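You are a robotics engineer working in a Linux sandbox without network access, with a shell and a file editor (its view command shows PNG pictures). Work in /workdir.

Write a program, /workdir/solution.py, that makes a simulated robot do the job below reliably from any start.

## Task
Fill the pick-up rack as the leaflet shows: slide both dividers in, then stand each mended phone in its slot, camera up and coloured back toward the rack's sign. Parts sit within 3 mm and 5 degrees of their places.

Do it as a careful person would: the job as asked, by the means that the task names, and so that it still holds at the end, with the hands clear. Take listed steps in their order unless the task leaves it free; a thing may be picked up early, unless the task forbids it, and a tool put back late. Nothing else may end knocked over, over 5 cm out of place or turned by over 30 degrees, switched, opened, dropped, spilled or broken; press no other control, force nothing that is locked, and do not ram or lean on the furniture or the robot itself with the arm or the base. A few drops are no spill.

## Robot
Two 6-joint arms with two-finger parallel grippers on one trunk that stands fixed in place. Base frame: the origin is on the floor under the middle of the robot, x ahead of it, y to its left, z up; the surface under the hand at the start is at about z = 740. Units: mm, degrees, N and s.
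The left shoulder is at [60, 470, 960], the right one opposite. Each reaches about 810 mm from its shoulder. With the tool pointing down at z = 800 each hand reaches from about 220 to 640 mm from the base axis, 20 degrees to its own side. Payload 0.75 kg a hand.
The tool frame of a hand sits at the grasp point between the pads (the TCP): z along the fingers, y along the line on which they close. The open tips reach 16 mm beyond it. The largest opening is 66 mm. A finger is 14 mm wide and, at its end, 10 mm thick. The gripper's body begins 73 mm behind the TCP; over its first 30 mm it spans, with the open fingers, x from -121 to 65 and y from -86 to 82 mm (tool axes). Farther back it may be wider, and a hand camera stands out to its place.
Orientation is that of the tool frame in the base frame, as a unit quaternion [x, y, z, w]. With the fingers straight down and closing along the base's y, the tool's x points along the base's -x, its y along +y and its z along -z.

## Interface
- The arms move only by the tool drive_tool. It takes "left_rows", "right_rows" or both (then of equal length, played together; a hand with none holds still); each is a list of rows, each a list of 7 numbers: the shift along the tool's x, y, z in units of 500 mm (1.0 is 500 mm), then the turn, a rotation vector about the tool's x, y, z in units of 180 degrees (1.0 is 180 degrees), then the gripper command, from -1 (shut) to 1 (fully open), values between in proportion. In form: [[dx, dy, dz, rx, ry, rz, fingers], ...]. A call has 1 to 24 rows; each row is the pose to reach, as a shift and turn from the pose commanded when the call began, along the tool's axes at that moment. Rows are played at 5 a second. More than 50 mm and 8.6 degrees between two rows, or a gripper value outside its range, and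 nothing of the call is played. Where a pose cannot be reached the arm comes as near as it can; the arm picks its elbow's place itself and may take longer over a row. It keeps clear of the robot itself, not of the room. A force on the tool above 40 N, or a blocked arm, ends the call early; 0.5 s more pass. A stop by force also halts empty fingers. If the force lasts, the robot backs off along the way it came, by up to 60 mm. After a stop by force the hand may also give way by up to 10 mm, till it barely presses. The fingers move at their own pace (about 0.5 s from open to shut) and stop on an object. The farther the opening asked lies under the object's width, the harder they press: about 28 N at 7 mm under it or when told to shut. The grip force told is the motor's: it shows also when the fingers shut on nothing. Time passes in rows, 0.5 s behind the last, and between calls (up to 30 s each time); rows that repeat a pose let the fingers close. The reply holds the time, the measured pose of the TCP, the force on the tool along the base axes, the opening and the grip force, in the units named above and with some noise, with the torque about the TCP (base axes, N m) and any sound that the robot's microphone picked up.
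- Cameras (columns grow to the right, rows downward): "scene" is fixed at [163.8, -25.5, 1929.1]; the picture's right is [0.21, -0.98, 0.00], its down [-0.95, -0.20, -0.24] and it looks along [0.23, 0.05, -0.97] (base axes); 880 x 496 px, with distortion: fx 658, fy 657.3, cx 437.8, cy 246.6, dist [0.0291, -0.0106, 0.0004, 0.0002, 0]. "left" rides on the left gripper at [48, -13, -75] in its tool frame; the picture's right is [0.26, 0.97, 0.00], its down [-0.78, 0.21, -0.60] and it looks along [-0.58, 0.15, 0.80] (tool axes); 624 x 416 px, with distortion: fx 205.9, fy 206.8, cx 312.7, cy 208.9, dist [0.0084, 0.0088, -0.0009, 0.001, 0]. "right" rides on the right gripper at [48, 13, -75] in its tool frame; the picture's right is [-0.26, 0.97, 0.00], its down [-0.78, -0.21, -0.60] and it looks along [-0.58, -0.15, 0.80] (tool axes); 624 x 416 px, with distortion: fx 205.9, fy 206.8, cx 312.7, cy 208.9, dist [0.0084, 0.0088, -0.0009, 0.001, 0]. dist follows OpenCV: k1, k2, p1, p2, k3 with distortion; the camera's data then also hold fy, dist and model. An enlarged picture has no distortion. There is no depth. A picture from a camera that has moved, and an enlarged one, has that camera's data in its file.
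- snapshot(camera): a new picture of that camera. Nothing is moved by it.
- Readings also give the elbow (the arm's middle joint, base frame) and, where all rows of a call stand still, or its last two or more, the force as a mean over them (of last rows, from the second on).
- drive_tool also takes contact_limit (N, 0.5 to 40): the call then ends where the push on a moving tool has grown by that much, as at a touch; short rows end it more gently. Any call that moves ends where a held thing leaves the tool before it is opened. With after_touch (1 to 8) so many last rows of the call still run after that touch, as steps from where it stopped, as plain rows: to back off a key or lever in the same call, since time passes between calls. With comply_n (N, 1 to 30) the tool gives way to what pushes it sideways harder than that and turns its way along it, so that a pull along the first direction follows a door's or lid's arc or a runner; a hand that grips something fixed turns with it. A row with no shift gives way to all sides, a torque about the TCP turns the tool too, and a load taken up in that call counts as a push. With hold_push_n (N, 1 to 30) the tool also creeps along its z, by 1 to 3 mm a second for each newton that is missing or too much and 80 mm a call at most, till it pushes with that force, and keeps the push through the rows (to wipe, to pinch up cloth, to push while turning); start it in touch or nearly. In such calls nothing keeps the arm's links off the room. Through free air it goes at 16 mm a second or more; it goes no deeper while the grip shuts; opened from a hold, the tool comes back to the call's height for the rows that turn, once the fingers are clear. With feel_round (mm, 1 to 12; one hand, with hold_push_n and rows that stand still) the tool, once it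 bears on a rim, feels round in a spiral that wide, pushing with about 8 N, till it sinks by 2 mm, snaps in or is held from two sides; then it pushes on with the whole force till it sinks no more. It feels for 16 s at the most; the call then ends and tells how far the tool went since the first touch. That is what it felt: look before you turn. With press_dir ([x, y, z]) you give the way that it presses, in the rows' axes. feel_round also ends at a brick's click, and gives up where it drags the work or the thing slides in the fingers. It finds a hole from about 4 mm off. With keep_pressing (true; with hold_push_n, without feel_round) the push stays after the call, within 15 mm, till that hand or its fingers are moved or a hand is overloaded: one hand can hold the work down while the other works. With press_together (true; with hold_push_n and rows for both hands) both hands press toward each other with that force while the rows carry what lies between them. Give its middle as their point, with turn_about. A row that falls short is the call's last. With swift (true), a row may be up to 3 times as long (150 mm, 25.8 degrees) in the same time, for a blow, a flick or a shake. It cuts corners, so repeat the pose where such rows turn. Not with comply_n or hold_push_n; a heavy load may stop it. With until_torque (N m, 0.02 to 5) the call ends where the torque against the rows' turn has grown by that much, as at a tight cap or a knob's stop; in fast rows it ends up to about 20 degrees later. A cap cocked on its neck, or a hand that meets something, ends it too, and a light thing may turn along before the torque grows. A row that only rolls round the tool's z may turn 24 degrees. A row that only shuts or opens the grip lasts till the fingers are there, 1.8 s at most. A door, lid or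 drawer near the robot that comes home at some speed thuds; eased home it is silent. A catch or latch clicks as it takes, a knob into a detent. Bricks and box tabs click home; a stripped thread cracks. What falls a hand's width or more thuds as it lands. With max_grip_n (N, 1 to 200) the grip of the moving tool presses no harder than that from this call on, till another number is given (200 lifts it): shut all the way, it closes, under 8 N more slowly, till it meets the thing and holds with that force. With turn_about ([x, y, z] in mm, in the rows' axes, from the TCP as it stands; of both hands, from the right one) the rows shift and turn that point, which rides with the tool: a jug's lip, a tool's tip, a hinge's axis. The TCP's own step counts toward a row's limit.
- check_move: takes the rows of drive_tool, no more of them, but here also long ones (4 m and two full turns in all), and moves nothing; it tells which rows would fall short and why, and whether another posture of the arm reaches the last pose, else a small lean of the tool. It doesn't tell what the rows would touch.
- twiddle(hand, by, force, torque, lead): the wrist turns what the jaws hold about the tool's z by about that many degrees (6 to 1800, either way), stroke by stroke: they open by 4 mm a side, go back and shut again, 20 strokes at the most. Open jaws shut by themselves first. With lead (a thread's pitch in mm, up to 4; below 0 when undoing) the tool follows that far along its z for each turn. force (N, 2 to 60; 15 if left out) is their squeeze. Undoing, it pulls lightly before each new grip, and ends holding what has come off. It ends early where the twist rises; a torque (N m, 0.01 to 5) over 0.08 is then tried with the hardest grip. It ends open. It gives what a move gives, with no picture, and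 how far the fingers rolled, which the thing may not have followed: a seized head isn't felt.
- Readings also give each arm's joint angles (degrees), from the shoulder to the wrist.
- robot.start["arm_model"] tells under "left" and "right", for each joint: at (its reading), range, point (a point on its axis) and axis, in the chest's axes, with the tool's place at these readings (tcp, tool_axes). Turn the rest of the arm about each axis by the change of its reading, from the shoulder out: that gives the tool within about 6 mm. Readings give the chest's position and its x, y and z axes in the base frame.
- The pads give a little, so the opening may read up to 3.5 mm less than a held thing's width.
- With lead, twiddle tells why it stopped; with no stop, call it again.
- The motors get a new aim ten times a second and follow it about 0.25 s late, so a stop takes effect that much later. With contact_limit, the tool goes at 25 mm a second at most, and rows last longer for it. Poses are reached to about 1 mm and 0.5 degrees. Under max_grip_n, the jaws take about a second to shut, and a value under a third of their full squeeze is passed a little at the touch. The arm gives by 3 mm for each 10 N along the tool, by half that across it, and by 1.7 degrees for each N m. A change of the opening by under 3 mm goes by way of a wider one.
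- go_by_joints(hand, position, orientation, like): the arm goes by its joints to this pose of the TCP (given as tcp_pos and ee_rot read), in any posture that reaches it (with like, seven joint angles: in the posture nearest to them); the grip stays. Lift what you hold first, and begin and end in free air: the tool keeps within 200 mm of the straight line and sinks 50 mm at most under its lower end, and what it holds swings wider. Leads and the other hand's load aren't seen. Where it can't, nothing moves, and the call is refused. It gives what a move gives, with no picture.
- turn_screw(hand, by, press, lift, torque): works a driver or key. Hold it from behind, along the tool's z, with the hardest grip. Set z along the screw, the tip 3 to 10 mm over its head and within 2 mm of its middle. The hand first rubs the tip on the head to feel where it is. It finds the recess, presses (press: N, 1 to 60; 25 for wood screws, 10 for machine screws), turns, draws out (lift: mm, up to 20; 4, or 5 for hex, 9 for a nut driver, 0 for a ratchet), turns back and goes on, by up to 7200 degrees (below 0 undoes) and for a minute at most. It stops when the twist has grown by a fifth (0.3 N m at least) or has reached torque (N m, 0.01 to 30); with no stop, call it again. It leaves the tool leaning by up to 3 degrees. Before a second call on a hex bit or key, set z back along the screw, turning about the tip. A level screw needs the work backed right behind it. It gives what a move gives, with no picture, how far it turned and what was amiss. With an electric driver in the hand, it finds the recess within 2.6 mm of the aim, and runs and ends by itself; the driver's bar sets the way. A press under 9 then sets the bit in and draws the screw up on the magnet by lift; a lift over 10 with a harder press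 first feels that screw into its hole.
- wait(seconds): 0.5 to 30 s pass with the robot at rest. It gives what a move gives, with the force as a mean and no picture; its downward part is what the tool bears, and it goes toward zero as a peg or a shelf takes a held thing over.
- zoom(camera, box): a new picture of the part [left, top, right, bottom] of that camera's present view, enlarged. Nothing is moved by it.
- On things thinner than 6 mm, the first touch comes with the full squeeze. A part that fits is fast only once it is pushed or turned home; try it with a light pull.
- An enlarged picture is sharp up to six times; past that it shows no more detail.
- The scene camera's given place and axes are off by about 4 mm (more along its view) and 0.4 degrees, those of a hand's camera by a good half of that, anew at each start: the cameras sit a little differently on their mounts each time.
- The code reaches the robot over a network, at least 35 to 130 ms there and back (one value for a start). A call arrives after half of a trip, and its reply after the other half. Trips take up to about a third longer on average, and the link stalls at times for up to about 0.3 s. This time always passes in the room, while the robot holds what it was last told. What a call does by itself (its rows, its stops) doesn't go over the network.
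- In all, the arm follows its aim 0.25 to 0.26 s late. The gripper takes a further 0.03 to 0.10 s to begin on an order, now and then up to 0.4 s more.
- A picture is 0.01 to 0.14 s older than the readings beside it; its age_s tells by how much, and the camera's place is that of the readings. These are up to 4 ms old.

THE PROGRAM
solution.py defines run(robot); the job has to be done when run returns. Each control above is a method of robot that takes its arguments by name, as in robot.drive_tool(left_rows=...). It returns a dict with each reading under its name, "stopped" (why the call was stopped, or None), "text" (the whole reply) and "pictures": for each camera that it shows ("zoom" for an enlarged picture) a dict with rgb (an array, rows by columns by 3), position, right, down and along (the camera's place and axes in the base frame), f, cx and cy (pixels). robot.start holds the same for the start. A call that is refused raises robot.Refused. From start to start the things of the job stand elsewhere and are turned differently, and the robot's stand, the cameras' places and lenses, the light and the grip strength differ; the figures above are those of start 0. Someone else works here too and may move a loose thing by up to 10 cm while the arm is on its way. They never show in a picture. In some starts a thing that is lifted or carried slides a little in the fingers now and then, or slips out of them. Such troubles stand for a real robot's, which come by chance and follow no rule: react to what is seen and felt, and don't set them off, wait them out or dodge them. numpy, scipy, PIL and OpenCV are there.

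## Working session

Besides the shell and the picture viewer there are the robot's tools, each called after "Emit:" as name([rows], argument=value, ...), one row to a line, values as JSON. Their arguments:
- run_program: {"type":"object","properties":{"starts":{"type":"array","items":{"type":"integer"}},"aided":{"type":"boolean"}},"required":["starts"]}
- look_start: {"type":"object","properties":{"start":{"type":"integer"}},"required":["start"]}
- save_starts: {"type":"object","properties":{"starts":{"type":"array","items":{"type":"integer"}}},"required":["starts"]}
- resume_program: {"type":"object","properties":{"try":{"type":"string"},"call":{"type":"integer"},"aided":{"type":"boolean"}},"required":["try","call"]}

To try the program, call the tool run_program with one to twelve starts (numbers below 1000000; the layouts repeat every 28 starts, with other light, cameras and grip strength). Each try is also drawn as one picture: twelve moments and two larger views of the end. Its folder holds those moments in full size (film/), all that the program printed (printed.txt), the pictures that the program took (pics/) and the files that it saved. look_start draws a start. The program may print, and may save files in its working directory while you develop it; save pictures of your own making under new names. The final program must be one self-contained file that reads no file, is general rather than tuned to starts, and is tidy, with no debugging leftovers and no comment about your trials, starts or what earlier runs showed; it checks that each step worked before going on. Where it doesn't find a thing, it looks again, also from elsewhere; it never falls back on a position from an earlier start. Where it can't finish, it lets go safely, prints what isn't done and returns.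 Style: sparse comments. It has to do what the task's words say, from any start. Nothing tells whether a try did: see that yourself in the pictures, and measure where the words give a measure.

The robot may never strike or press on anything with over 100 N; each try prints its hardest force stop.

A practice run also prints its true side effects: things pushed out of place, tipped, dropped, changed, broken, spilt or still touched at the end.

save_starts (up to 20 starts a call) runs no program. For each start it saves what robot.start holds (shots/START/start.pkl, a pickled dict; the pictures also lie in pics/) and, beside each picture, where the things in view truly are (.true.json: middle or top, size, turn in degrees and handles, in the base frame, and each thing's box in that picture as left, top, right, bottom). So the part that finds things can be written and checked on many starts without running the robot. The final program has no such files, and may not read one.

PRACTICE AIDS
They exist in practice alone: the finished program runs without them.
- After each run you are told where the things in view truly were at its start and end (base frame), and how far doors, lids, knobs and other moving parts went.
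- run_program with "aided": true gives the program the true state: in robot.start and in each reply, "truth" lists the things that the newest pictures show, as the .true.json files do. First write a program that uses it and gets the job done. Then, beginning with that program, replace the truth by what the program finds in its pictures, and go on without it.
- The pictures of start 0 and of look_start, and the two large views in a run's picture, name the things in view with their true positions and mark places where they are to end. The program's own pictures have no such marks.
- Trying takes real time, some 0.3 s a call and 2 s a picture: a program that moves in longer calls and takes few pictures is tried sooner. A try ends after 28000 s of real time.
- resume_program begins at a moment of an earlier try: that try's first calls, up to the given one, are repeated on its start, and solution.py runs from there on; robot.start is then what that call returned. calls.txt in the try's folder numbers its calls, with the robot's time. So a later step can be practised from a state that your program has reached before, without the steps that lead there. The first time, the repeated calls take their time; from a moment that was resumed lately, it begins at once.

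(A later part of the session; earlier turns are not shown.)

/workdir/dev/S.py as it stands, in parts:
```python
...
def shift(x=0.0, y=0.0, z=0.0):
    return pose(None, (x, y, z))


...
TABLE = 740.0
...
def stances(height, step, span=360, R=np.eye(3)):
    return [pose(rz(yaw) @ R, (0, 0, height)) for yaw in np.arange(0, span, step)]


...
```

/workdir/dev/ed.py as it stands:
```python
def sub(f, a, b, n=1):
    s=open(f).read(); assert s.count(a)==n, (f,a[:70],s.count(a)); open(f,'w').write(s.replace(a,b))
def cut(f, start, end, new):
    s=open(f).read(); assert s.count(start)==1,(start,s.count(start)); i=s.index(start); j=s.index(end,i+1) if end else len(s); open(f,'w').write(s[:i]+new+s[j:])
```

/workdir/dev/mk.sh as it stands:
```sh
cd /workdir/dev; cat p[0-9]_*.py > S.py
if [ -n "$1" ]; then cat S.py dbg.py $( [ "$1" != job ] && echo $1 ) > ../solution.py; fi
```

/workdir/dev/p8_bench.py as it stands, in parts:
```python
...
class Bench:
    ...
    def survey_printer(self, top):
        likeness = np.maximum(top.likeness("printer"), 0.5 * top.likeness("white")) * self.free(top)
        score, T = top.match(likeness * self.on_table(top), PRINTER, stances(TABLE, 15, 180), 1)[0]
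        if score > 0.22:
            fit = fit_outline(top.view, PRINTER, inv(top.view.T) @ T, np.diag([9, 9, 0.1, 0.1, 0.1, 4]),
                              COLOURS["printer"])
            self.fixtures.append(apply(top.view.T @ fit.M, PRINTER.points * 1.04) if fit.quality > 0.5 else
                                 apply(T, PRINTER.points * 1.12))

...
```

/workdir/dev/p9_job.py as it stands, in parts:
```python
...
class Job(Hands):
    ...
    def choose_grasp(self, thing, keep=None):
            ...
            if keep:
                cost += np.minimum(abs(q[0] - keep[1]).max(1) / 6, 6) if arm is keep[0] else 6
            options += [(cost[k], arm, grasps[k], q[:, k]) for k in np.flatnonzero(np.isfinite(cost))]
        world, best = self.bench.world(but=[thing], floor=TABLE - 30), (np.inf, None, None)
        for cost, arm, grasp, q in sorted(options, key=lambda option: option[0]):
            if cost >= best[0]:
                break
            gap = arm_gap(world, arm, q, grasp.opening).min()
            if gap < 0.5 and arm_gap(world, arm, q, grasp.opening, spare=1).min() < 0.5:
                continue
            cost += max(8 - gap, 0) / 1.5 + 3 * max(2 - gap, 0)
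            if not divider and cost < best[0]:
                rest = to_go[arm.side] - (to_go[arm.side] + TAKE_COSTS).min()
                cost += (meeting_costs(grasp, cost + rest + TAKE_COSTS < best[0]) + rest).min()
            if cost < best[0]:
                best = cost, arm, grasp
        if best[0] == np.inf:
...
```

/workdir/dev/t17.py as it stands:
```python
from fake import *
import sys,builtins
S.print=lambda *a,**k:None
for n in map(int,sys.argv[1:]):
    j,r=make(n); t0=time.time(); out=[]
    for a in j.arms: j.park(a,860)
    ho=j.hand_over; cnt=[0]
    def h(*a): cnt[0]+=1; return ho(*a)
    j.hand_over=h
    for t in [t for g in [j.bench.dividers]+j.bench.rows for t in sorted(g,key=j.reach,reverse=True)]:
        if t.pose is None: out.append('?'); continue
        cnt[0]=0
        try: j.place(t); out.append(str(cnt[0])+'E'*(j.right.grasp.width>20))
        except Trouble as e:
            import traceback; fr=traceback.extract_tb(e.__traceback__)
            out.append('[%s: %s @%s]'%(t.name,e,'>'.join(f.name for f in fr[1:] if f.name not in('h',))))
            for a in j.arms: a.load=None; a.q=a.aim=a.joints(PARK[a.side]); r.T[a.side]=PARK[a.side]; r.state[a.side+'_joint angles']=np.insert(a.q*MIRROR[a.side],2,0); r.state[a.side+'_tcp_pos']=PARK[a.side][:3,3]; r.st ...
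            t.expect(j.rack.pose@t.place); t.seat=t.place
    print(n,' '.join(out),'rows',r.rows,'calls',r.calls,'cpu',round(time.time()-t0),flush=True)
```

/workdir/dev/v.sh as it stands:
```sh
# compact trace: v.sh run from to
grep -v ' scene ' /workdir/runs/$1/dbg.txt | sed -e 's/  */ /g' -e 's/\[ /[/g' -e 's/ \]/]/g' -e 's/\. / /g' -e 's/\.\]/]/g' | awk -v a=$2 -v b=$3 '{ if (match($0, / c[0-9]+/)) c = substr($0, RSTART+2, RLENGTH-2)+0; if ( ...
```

View /workdir/pics/m.png

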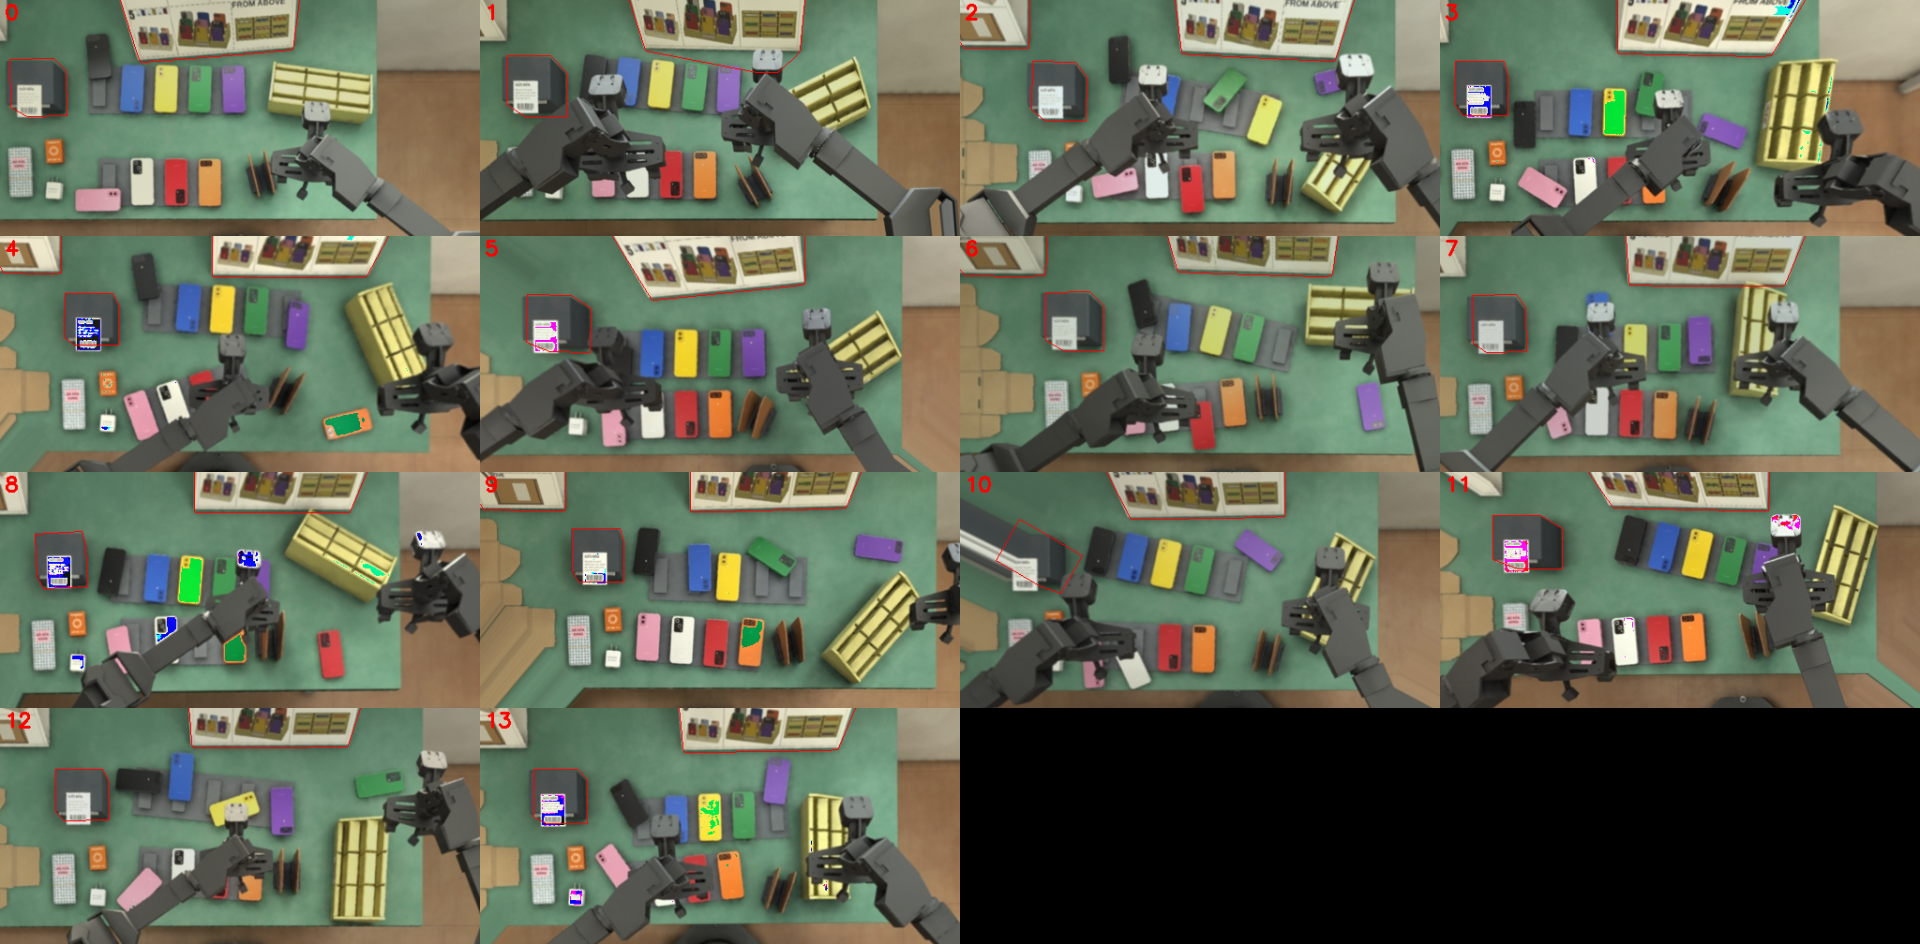

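```bash
cd /workdir/dev; python3 - <<'E'
from ed import *
sub('p9_job.py','spare=1)','spare=-5)')
sub('p8_bench.py','PRINTER, stances(TABLE, 15, 180), 1)','PRINTER, [shift(z=TABLE)], 1)')
E
sh mk.sh; python3 t17.py 9 10; sh mk.sh job
```

```text
9 0 0 1 1 1 [black phone: no way to take the black phone to its place @place>pick>choose_grasp] 1 2 2 1 1 rows 1834 calls 297 cpu 18
10 0 0 1 1 1 1 1 1 2 1 1 rows 1892 calls 307 cpu 18
```

Emit:
run_program(starts=[1,5,10,9], aided=true)

```text
start 1: the program ran to its end; ended at 622 s after 494 calls; force stops 12, the hardest at 42 N; side effects: wr blue is still touched; picture: runs/016_start1/film.png
truly, at the start (base frame, mm): pick-up rack middle [518.0, -257.0, 788.0], turned -64.0 degrees; rack divider middle [318.0, -81.0, 796.0], turned -59.0 degrees; rack divider middle [338.0, -115.0, 796.0], turned -59.0 degrees; white mended phone middle [362.0, 214.0, 755.0], turned -89.0 degrees; blue mended phone middle [608.0, 239.0, 755.0], turned 82.0 degrees; orange mended phone middle [359.0, 34.0, 755.0], turned -90.0 degrees; green mended phone middle [594.0, 60.0, 755.0], turned -97.0 degrees; pink mended phone middle [364.0, 304.0, 755.0], turned -89.0 degrees; black mended phone middle [615.0, 329.0, 755.0], turned 82.0 degrees; red mended phone middle [360.0, 124.0, 755.0], turned 90.0 degrees; yellow mended phone middle [601.0, 150.0, 755.0], turned -97.0 degrees; purple mended phone middle [586.0, -30.0, 755.0], turned -93.0 degrees; divider stand middle [329.0, -99.0, 752.0], turned -59.0 degrees; short phone mat middle [361.0, 169.0, 745.0], turned -91.0 degrees
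truly, at the end (base frame, mm): pick-up rack middle [482.0, -194.0, 788.0], turned -56.0 degrees; rack divider middle [505.0, -228.0, 800.0], turned -56.0 degrees; rack divider middle [458.0, -160.0, 800.0], turned -56.0 degrees; white mended phone middle [462.0, -96.0, 846.0], turned -56.0 degrees; blue mended phone middle [341.0, -96.0, 979.0], turned -61.0 degrees; orange mended phone middle [561.0, -239.0, 846.0], turned -56.0 degrees; green mended phone middle [594.0, 60.0, 755.0], turned -97.0 degrees; pink mended phone middle [364.0, 304.0, 755.0], turned -89.0 degrees; black mended phone middle [615.0, 329.0, 755.0], turned 82.0 degrees; red mended phone middle [360.0, 124.0, 755.0], turned 90.0 degrees; yellow mended phone middle [601.0, 150.0, 755.0], turned -97.0 degrees; purple mended phone middle [586.0, -30.0, 755.0], turned -93.0 degrees; divider stand middle [326.0, -100.0, 752.0], turned -57.0 degrees; mailer right front ear middle [317.0, 705.0, 741.0], turned to -0.0 degrees (shut 90.0, open 0.0); mailer right outer wall middle [405.0, 694.0, 741.0], turned to -0.0 degrees (shut 90.0, open 0.0); mailer right wall top middle [405.0, 658.0, 741.0], turned to 0.0 degrees (shut 90.0, open 0.0)
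truly, parts that move: mailer right front ear turns from 90 (shut) to 0 (open) degrees: -0 at the start, -0 to -0 on the way, -0 at the end; mailer right outer wall turns from 90 (shut) to 0 (open) degrees: -0 at the start, -0 to -0 on the way, -0 at the end; mailer right wall top turns from 90 (shut) to 0 (open) degrees: 0 at the start, 0 to 0 on the way, 0 at the end; mailer front wall turns from 90 (shut) to 0 (open) degrees: 0 at the start, 0 to 0 on the way, 0 at the end; mailer right inner wall turns from 90 (shut) to 0 (open) degrees: 0 at the start, 0 to 0 on the way, 0 at the end
Trying again: the right divider is not where it was.
Trying again: the white phone has left the left hand.
Trying again: the rack is not where it was.
Trying again: the rack is not where it was.
Trying again: the rack is not to be seen.
Trying again: the rack is not to be seen.
Trying again: the rack is not to be seen.
Leaving it for later: the rack is not to be seen.
Not parked: no way to lay the blue phone down.
Traceback (most recent call last):
ValueError: matmul: Input operand 0 does not have enough dimensions (has 0, gufunc core with signature (n?,k),(k,m?)->(n?,m?) requires 1)
calls 494 real 831 sim 574.3

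start 5: the program ran to its end; ended at 794 s after 631 calls; force stops 0; side effects: wr yellow is still touched; picture: runs/016_start5/film.png
truly, at the start (base frame, mm): pick-up rack middle [471.0, -333.0, 788.0], turned -56.0 degrees; rack divider middle [351.0, -79.0, 796.0], turned -115.0 degrees; rack divider middle [334.0, -116.0, 796.0], turned -115.0 degrees; white mended phone middle [351.0, 183.0, 755.0], turned -88.0 degrees; blue mended phone middle [513.0, 184.0, 755.0], turned 87.0 degrees; orange mended phone middle [351.0, 3.0, 755.0], turned -89.0 degrees; green mended phone middle [513.0, 4.0, 755.0], turned -92.0 degrees; pink mended phone middle [330.0, 287.0, 755.0], turned 93.0 degrees; black mended phone middle [472.0, 270.0, 755.0], turned 88.0 degrees; red mended phone middle [351.0, 93.0, 755.0], turned 91.0 degrees; yellow mended phone middle [513.0, 94.0, 755.0], turned -92.0 degrees; purple mended phone middle [514.0, -86.0, 755.0], turned -88.0 degrees; short phone mat middle [351.0, 138.0, 745.0], turned -90.0 degrees; long phone mat middle [513.0, 94.0, 745.0], turned -90.0 degrees; divider stand middle [342.0, -99.0, 752.0], turned -115.0 degrees; charger middle [328.0, 384.0, 750.0], turned -94.0 degrees
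truly, at the end (base frame, mm): pick-up rack middle [464.0, -277.0, 788.0], turned -66.0 degrees; rack divider middle [482.0, -316.0, 800.0], turned -66.0 degrees; rack divider middle [448.0, -239.0, 800.0], turned -66.0 degrees; white mended phone middle [470.0, -184.0, 847.0], turned -66.0 degrees; blue mended phone middle [502.0, -261.0, 846.0], turned -66.0 degrees; orange mended phone middle [535.0, -336.0, 846.0], turned -66.0 degrees; green mended phone middle [431.0, -205.0, 828.0], turned -65.0 degrees; pink mended phone middle [463.0, -278.0, 828.0], turned -66.0 degrees; black mended phone middle [499.0, -357.0, 828.0], turned -66.0 degrees; red mended phone middle [351.0, 95.0, 755.0], turned 91.0 degrees; yellow mended phone middle [512.0, 102.0, 799.0], turned 107.0 degrees; purple mended phone middle [460.0, -370.0, 810.0], turned -66.0 degrees; long phone mat middle [513.0, 94.0, 745.0], turned -90.0 degrees; short phone mat middle [351.0, 140.0, 745.0], turned -90.0 degrees; divider stand middle [339.0, -102.0, 752.0], turned -115.0 degrees; mailer right front ear middle [317.0, 655.0, 741.0], turned to -0.0 degrees (shut 90.0, open 0.0)
truly, parts that move: mailer right front ear turns from 90 (shut) to 0 (open) degrees: -0 at the start, -0 to -0 on the way, -0 at the end; mailer front wall turns from 90 (shut) to 0 (open) degrees: 0 at the start, 0 to 0 on the way, 0 at the end; mailer right outer wall turns from 90 (shut) to 0 (open) degrees: -0 at the start, -0 to -0 on the way, -0 at the end; mailer right inner wall turns from 90 (shut) to 0 (open) degrees: 0 at the start, 0 to 0 on the way, 0 at the end; mailer right wall top turns from 90 (shut) to 0 (open) degrees: 0 at the start, 0 to 0 on the way, 0 at the end
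Trying again: the rack is not where it was.
Trying again: the rack is not to be seen.
Trying again: the rack is not to be seen.
Trying again: the rack is not to be seen.
Trying again: the rack is not to be seen.
Leaving it for later: the rack is not to be seen.
Traceback (most recent call last):
<run_path>.Trouble: the rack is not to be seen

During handling of the above exception, another exception occurred:

Traceback (most recent call last):
ValueError: matmul: Input operand 0 does not have enough dimensions (has 0, gufunc core with signature (n?,k),(k,m?)->(n?,m?) requires 1)
calls 631 real 963 sim 793.9

start 10: the program ran to its end; ended at 890 s after 703 calls; force stops 0; side effects: wr yellow is still touched; picture: runs/016_start10/film.png
truly, at the start (base frame, mm): pick-up rack middle [494.0, -357.0, 788.0], turned -24.0 degrees; rack divider middle [346.0, -165.0, 796.0], turned -105.0 degrees; rack divider middle [335.0, -203.0, 796.0], turned -105.0 degrees; white mended phone middle [315.0, 178.0, 755.0], turned -68.0 degrees; blue mended phone middle [599.0, 174.0, 755.0], turned 76.0 degrees; orange mended phone middle [356.0, -14.0, 755.0], turned -91.0 degrees; green mended phone middle [566.0, -3.0, 755.0], turned -103.0 degrees; pink mended phone middle [315.0, 282.0, 753.0], turned 95.0 degrees; black mended phone middle [616.0, 263.0, 755.0], turned 76.0 degrees; red mended phone middle [360.0, 76.0, 755.0], turned 89.0 degrees; yellow mended phone middle [582.0, 86.0, 755.0], turned -103.0 degrees; purple mended phone middle [620.0, -159.0, 746.0], turned 144.0 degrees; short phone mat middle [361.0, 121.0, 745.0], turned -92.0 degrees; divider stand middle [340.0, -186.0, 752.0], turned -105.0 degrees; long phone mat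 middle [582.0, 86.0, 745.0], turned -101.0 degrees; charger middle [328.0, 384.0, 750.0], turned -94.0 degrees
truly, at the end (base frame, mm): pick-up rack middle [581.0, -168.0, 790.0], turned -79.0 degrees; rack divider middle [573.0, -127.0, 801.0], turned -79.0 degrees; rack divider middle [589.0, -209.0, 801.0], turned -79.0 degrees; white mended phone middle [604.0, -77.0, 847.0], turned -79.0 degrees; blue mended phone middle [621.0, -159.0, 847.0], turned -79.0 degrees; orange mended phone middle [638.0, -241.0, 847.0], turned -80.0 degrees; green mended phone middle [566.0, -72.0, 836.0], turned -76.0 degrees; pink mended phone middle [580.0, -167.0, 830.0], turned -79.0 degrees; black mended phone middle [598.0, -248.0, 830.0], turned -79.0 degrees; red mended phone middle [360.0, 76.0, 755.0], turned 89.0 degrees; yellow mended phone middle [524.0, -63.0, 887.0], turned 103.0 degrees; purple mended phone middle [557.0, -257.0, 813.0], turned -78.0 degrees; divider stand middle [331.0, -173.0, 752.0], turned -104.0 degrees; short phone mat middle [361.0, 121.0, 745.0], turned -92.0 degrees; mailer right front ear middle [317.0, 655.0, 741.0], turned to -0.0 degrees (shut 90.0, open 0.0); mailer front wall middle [316.0, 775.0, 741.0], turned to 0.0 degrees (shut 90.0, open 0.0)
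truly, parts that move: mailer right front ear turns from 90 (shut) to 0 (open) degrees: -0 at the start, -0 to -0 on the way, -0 at the end; mailer front wall turns from 90 (shut) to 0 (open) degrees: 0 at the start, 0 to 0 on the way, 0 at the end; mailer right outer wall turns from 90 (shut) to 0 (open) degrees: -0 at the start, -0 to -0 on the way, -0 at the end; mailer right inner wall turns from 90 (shut) to 0 (open) degrees: 0 at the start, 0 to 0 on the way, 0 at the end; mailer right wall top turns from 90 (shut) to 0 (open) degrees: 0 at the start, 0 to 0 on the way, 0 at the end
Trying again: the green phone is not to be seen.
Trying again: the green phone is not to be seen.
Trying again: the green phone is not to be seen.
Trying again: the green phone is not to be seen.
Leaving it for later: the green phone is not to be seen.
Trying again: the rack is not where it was.
Trying again: the rack is not to be seen.
Trying again: the rack is not to be seen.
Trying again: the rack is not to be seen.
Trying again: the rack is not to be seen.
Leaving it for later: the rack is not to be seen.
Not parked: the yellow phone has left the right hand.
Traceback (most recent call last):
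ValueError: matmul: Input operand 0 does not have enough dimensions (has 0, gufunc core with signature (n?,k),(k,m?)->(n?,m?) requires 1)
calls 703 real 1204 sim 889.8

start 9: the program ran to its end; ended at 582 s after 507 calls; force stops 0; side effects: wr pink is still touched; picture: runs/016_start9/film.png
truly, at the start (base frame, mm): pick-up rack middle [391.0, -397.0, 788.0], turned -41.0 degrees; rack divider middle [352.0, -160.0, 796.0], turned -78.0 degrees; rack divider middle [361.0, -199.0, 796.0], turned -78.0 degrees; white mended phone middle [370.0, 102.0, 755.0], turned -93.0 degrees; blue mended phone middle [562.0, 56.0, 755.0], turned 91.0 degrees; orange mended phone middle [365.0, -81.0, 755.0], turned -96.0 degrees; green mended phone middle [593.0, -136.0, 753.0], turned 144.0 degrees; pink mended phone middle [378.0, 192.0, 755.0], turned -93.0 degrees; black mended phone middle [607.0, 197.0, 750.0], turned 81.0 degrees; red mended phone middle [362.0, 12.0, 755.0], turned 86.0 degrees; yellow mended phone middle [538.0, -21.0, 755.0], turned -94.0 degrees; purple mended phone middle [618.0, -423.0, 744.0], turned 171.0 degrees; mailer right outer wall middle [405.0, 544.0, 741.0], turned to -0.0 degrees (shut 90.0, open 0.0); mailer middle [405.0, 675.0, 741.0], turned -90.0 degrees; mailer right front ear middle [317.0, 555.0, 741.0], turned to -0.0 degrees (shut 90.0, open 0.0); mailer right wall top middle [405.0, 508.0, 741.0], turned to 0.0 degrees (shut 90.0, open 0.0)
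truly, at the end (base frame, mm): pick-up rack middle [478.0, -264.0, 810.0], turned -22.0 degrees; rack divider middle [441.0, -242.0, 819.0], turned -22.0 degrees; rack divider middle [518.0, -274.0, 819.0], turned -22.0 degrees; white mended phone middle [417.0, -167.0, 838.0], turned -22.0 degrees; blue mended phone middle [504.0, -203.0, 838.0], turned -22.0 degrees; orange mended phone middle [580.0, -235.0, 839.0], turned -22.0 degrees; green mended phone middle [593.0, -135.0, 753.0], turned 144.0 degrees; pink mended phone middle [365.0, -136.0, 937.0], turned -4.0 degrees; black mended phone middle [608.0, 198.0, 750.0], turned 81.0 degrees; red mended phone middle [362.0, 13.0, 755.0], turned 86.0 degrees; yellow mended phone middle [538.0, -19.0, 755.0], turned -94.0 degrees; purple mended phone middle [618.0, -423.0, 744.0], turned 171.0 degrees; divider stand middle [346.0, -155.0, 752.0], turned -69.0 degrees; mailer front wall middle [316.0, 675.0, 741.0], turned to 0.0 degrees (shut 90.0, open 0.0); mailer left front ear middle [317.0, 795.0, 741.0], turned to -0.0 degrees (shut 90.0, open 0.0); mailer middle [405.0, 675.0, 741.0], turned -90.0 degrees
truly, parts that move: mailer right outer wall turns from 90 (shut) to 0 (open) degrees: -0 at the start, -0 to -0 on the way, -0 at the end; mailer right front ear turns from 90 (shut) to 0 (open) degrees: -0 at the start, -0 to -0 on the way, -0 at the end; mailer right wall top turns from 90 (shut) to 0 (open) degrees: 0 at the start, 0 to 0 on the way, 0 at the end; mailer front wall turns from 90 (shut) to 0 (open) degrees: 0 at the start, 0 to 0 on the way, 0 at the end; mailer left front ear turns from 90 (shut) to 0 (open) degrees: -0 at the start, -0 to -0 on the way, -0 at the end; mailer right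 inner wall turns from 90 (shut) to 0 (open) degrees: 0 at the start, 0 to 0 on the way, 0 at the end; mailer right back ear turns from 90 (shut) to 0 (open) degrees: 0 at the start, 0 to 0 on the way, 0 at the end
Trying again: no way to take the black phone to its place.
Trying again: no way to take the black phone to its place.
Trying again: no way to take the black phone to its place.
Trying again: no way to take the black phone to its place.
Leaving it for later: no way to take the black phone to its place.
Trying again: the rack is not where it was.
Trying again: the rack is not to be seen.
Trying again: the rack is not to be seen.
Trying again: the rack is not to be seen.
Trying again: the rack is not to be seen.
Leaving it for later: the rack is not to be seen.
Not parked: no way to lay the pink phone down.
Traceback (most recent call last):
ValueError: matmul: Input operand 0 does not have enough dimensions (has 0, gufunc core with signature (n?,k),(k,m?)->(n?,m?) requires 1)
calls 507 real 822 sim 533.1
```

```bash
cd /workdir/dev; for s in 1 5 10 9; do echo == $s; sh v.sh 016_start$s 0 999 140 | grep -E 'MOVED.*rack|CHECK|Try|STOP|TEXT|Leav' | uniq | sed -e 's/\.0//g' | head -n 24; done
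```

```text
== 1
Trying again: the right divider is not where it was.
 CHECK right divider [1.2 0.6 0.1] 1.5 mm 0.9 deg TRUE [-0.1 0.9 0] tilt 0
 CHECK left divider [0.9 0.2 0.4] 1.1 mm 0.8 deg TRUE [-0.3 0.5 0] tilt 0
 CHECK orange phone [0.3 -5.9 0] 5.9 mm 4.3 deg TRUE [-0.1 -3.8 0.5] tilt 95
 CHECK orange phone [-1.3 -0.2 0] 1.3 mm 0.6 deg TRUE [-1.1 1.1 -0.5] tilt 90
 STOPPED 243 stopped in row 12 (left hand): the held thing left the tool; the commanded pose is now the measured one
Trying again: the white phone has left the left hand.
 CHECK white phone [1 0.3 -0] 1 mm 0.5 deg TRUE [0.7 0.3 -0.5] tilt 90
 STOPPED 351 stopped in row 17 (right hand): the force on the tool passed its limit at 40 N (the readings are from after the stop); the comm
 STOPPED 354 stopped in row 4 (right hand): the force on the tool passed its limit at 40 N (the readings are from after the stop); the comma
 STOPPED 355 stopped in row 4 (right hand): the force on the tool passed its limit at 40 N (the readings are from after the stop); the comma
 STOPPED 358 stopped in row 6 (right hand): the force on the tool passed its limit at 40 N (the readings are from after the stop); the comma
 STOPPED 359 stopped in row 13 (right hand): the force on the tool passed its limit at 42 N (the readings are from after the stop); the comm
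Trying again: the rack is not where it was.
 MOVED c421 pick-up rack [518, -257, 788] -64 -> [521, -256, 790] -63 tilt 2
 STOPPED 421 stopped in row 17 (right hand): the force on the tool passed its limit at 40 N (the readings are from after the stop); the comm
 STOPPED 422 stopped in row 4 (right hand): the force on the tool passed its limit at 40 N (the readings are from after the stop); the comma
 STOPPED 424 stopped in row 5 (right hand): the force on the tool passed its limit at 40 N (the readings are from after the stop); the comma
 STOPPED 425 stopped in row 5 (right hand): the force on the tool passed its limit at 40 N (the readings are from after the stop); the comma
 STOPPED 427 stopped in row 5 (right hand): the force on the tool passed its limit at 40 N (the readings are from after the stop); the comma
 STOPPED 428 stopped in row 5 (right hand): the force on the tool passed its limit at 40 N (the readings are from after the stop); the comma
 STOPPED 429 stopped in row 9 (right hand): the force on the tool passed its limit at 40 N (the readings are from after the stop); the comma
Trying again: the rack is not where it was.
 MOVED c433 pick-up rack [521, -256, 790] -63 -> [482, -194, 788] -56 tilt 0
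== 5
 CHECK right divider [0.8 -0.6 0.3] 0.9 mm 0.6 deg TRUE [0.7 0.3 0] tilt 0
 MOVED c127 pick-up rack [471, -333, 788] -56 -> [474, -331, 788] -56 tilt 0
 CHECK left divider [1 0.3 -0.2] 1.1 mm 0.9 deg TRUE [-0.2 0.5 0] tilt 0
 CHECK orange phone [-1.2 -1 -0.2] 1.6 mm 0.5 deg TRUE [-1.2 -1.6 -0.5] tilt 90
 CHECK blue phone [-0.6 -0.7 -0] 0.9 mm 0.6 deg TRUE [0.4 -0.9 -0.5] tilt 90
 CHECK white phone [-0 -0.6 -0.2] 0.6 mm 0.7 deg TRUE [-0.5 -2.2 -0.5] tilt 90
 CHECK black phone [3.4 1 0.1] 3.5 mm 1.2 deg TRUE [4.8 -0 -0.5] tilt 90
 CHECK black phone [0.6 0.1 0] 0.6 mm 0.7 deg TRUE [3.4 -0.3 -0.5] tilt 90
 CHECK pink phone [-1.8 1.8 -0.3] 2.6 mm 0.9 deg TRUE [-0.3 1.4 -0.5] tilt 90
 CHECK pink phone [0.4 -0.9 -0] 1 mm 0.8 deg TRUE [0.8 -0.5 -0.5] tilt 90
 CHECK green phone [-0.1 -2.1 0.1] 2.1 mm 0.8 deg TRUE [-0.6 -2.7 -0.5] tilt 90
 CHECK purple phone [-1.4 0.7 -0] 1.6 mm 0.4 deg TRUE [-0.3 -0.9 -0.5] tilt 90
Trying again: the rack is not where it was.
 MOVED c593 pick-up rack [474, -331, 788] -56 -> [464, -277, 788] -66 tilt 0
Trying again: the rack is not to be seen.
Leaving it for later: the rack is not to be seen.
== 10
 CHECK right divider [-0.1 0.1 0.4] 0.4 mm 0.2 deg TRUE [1.2 -0.6 0] tilt 0
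 CHECK left divider [-0.2 0.3 1] 1 mm 0.5 deg TRUE [0.1 0.1 0] tilt 0
 CHECK orange phone [-0.1 0.2 0] 0.2 mm 0.2 deg TRUE [0.3 0.6 -0.5] tilt 90
 CHECK blue phone [0.1 0.6 -0.1] 0.6 mm 0.8 deg TRUE [-0 -0.6 -0.5] tilt 90
 CHECK white phone [-1.3 -0.7 -0.3] 1.5 mm 0.4 deg TRUE [-1.3 -2.2 -0.5] tilt 90
 CHECK black phone [-0.1 0.9 0.1] 0.9 mm 0.7 deg TRUE [-0.1 -0.1 -0.5] tilt 90
Trying again: the fingers do not get round the pink phone.
 CHECK pink phone [-0.1 2.1 -0] 2.1 mm 1 deg TRUE [-0.5 -1.3 -0.5] tilt 90
Trying again: the green phone does not stand in its slot.
Trying again: the green phone is not to be seen.
Leaving it for later: the green phone is not to be seen.
 CHECK purple phone [0.4 1.3 -0] 1.3 mm 0.5 deg TRUE [-0.4 -1.9 -0.5] tilt 90
Trying again: the rack is not where it was.
 MOVED c647 pick-up rack [494, -357, 788] -24 -> [502, -214, 788] -34 tilt 0
Trying again: the rack is not to be seen.
Leaving it for later: the rack is not to be seen.
 MOVED c703 pick-up rack [502, -214, 788] -34 -> [581, -168, 790] -79 tilt 1
== 9
 CHECK right divider [0.7 -0.8 0.8] 1.4 mm 1 deg TRUE [-0.6 -0 0] tilt 0
 CHECK left divider [0 0.5 0.8] 0.9 mm 0.2 deg TRUE [-0.1 0.8 0] tilt 1
 CHECK orange phone [3.6 1.5 -0.1] 3.9 mm 0.6 deg TRUE [3.1 0.7 -0.5] tilt 90
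 CHECK orange phone [1.4 -0.5 0] 1.5 mm 0.6 deg TRUE [0.1 -1.9 -0.5] tilt 90
Trying again: the blue phone does not stand in its slot.
Trying again: the blue phone is not to be seen.
Leaving it for later: the blue phone is not to be seen.
 CHECK white phone [0.2 0.8 -0.3] 0.8 mm 0.4 deg TRUE [-0.3 -0.1 -0.5] tilt 90
Trying again: no way to take the black phone to its place.
Leaving it for later: no way to take the black phone to its place.
Trying again: the rack is not where it was.
 MOVED c441 pick-up rack [391, -397, 788] -41 -> [477, -266, 809] -23 tilt 28
Trying again: the rack is not to be seen.
Leaving it for later: the rack is not to be seen.
```

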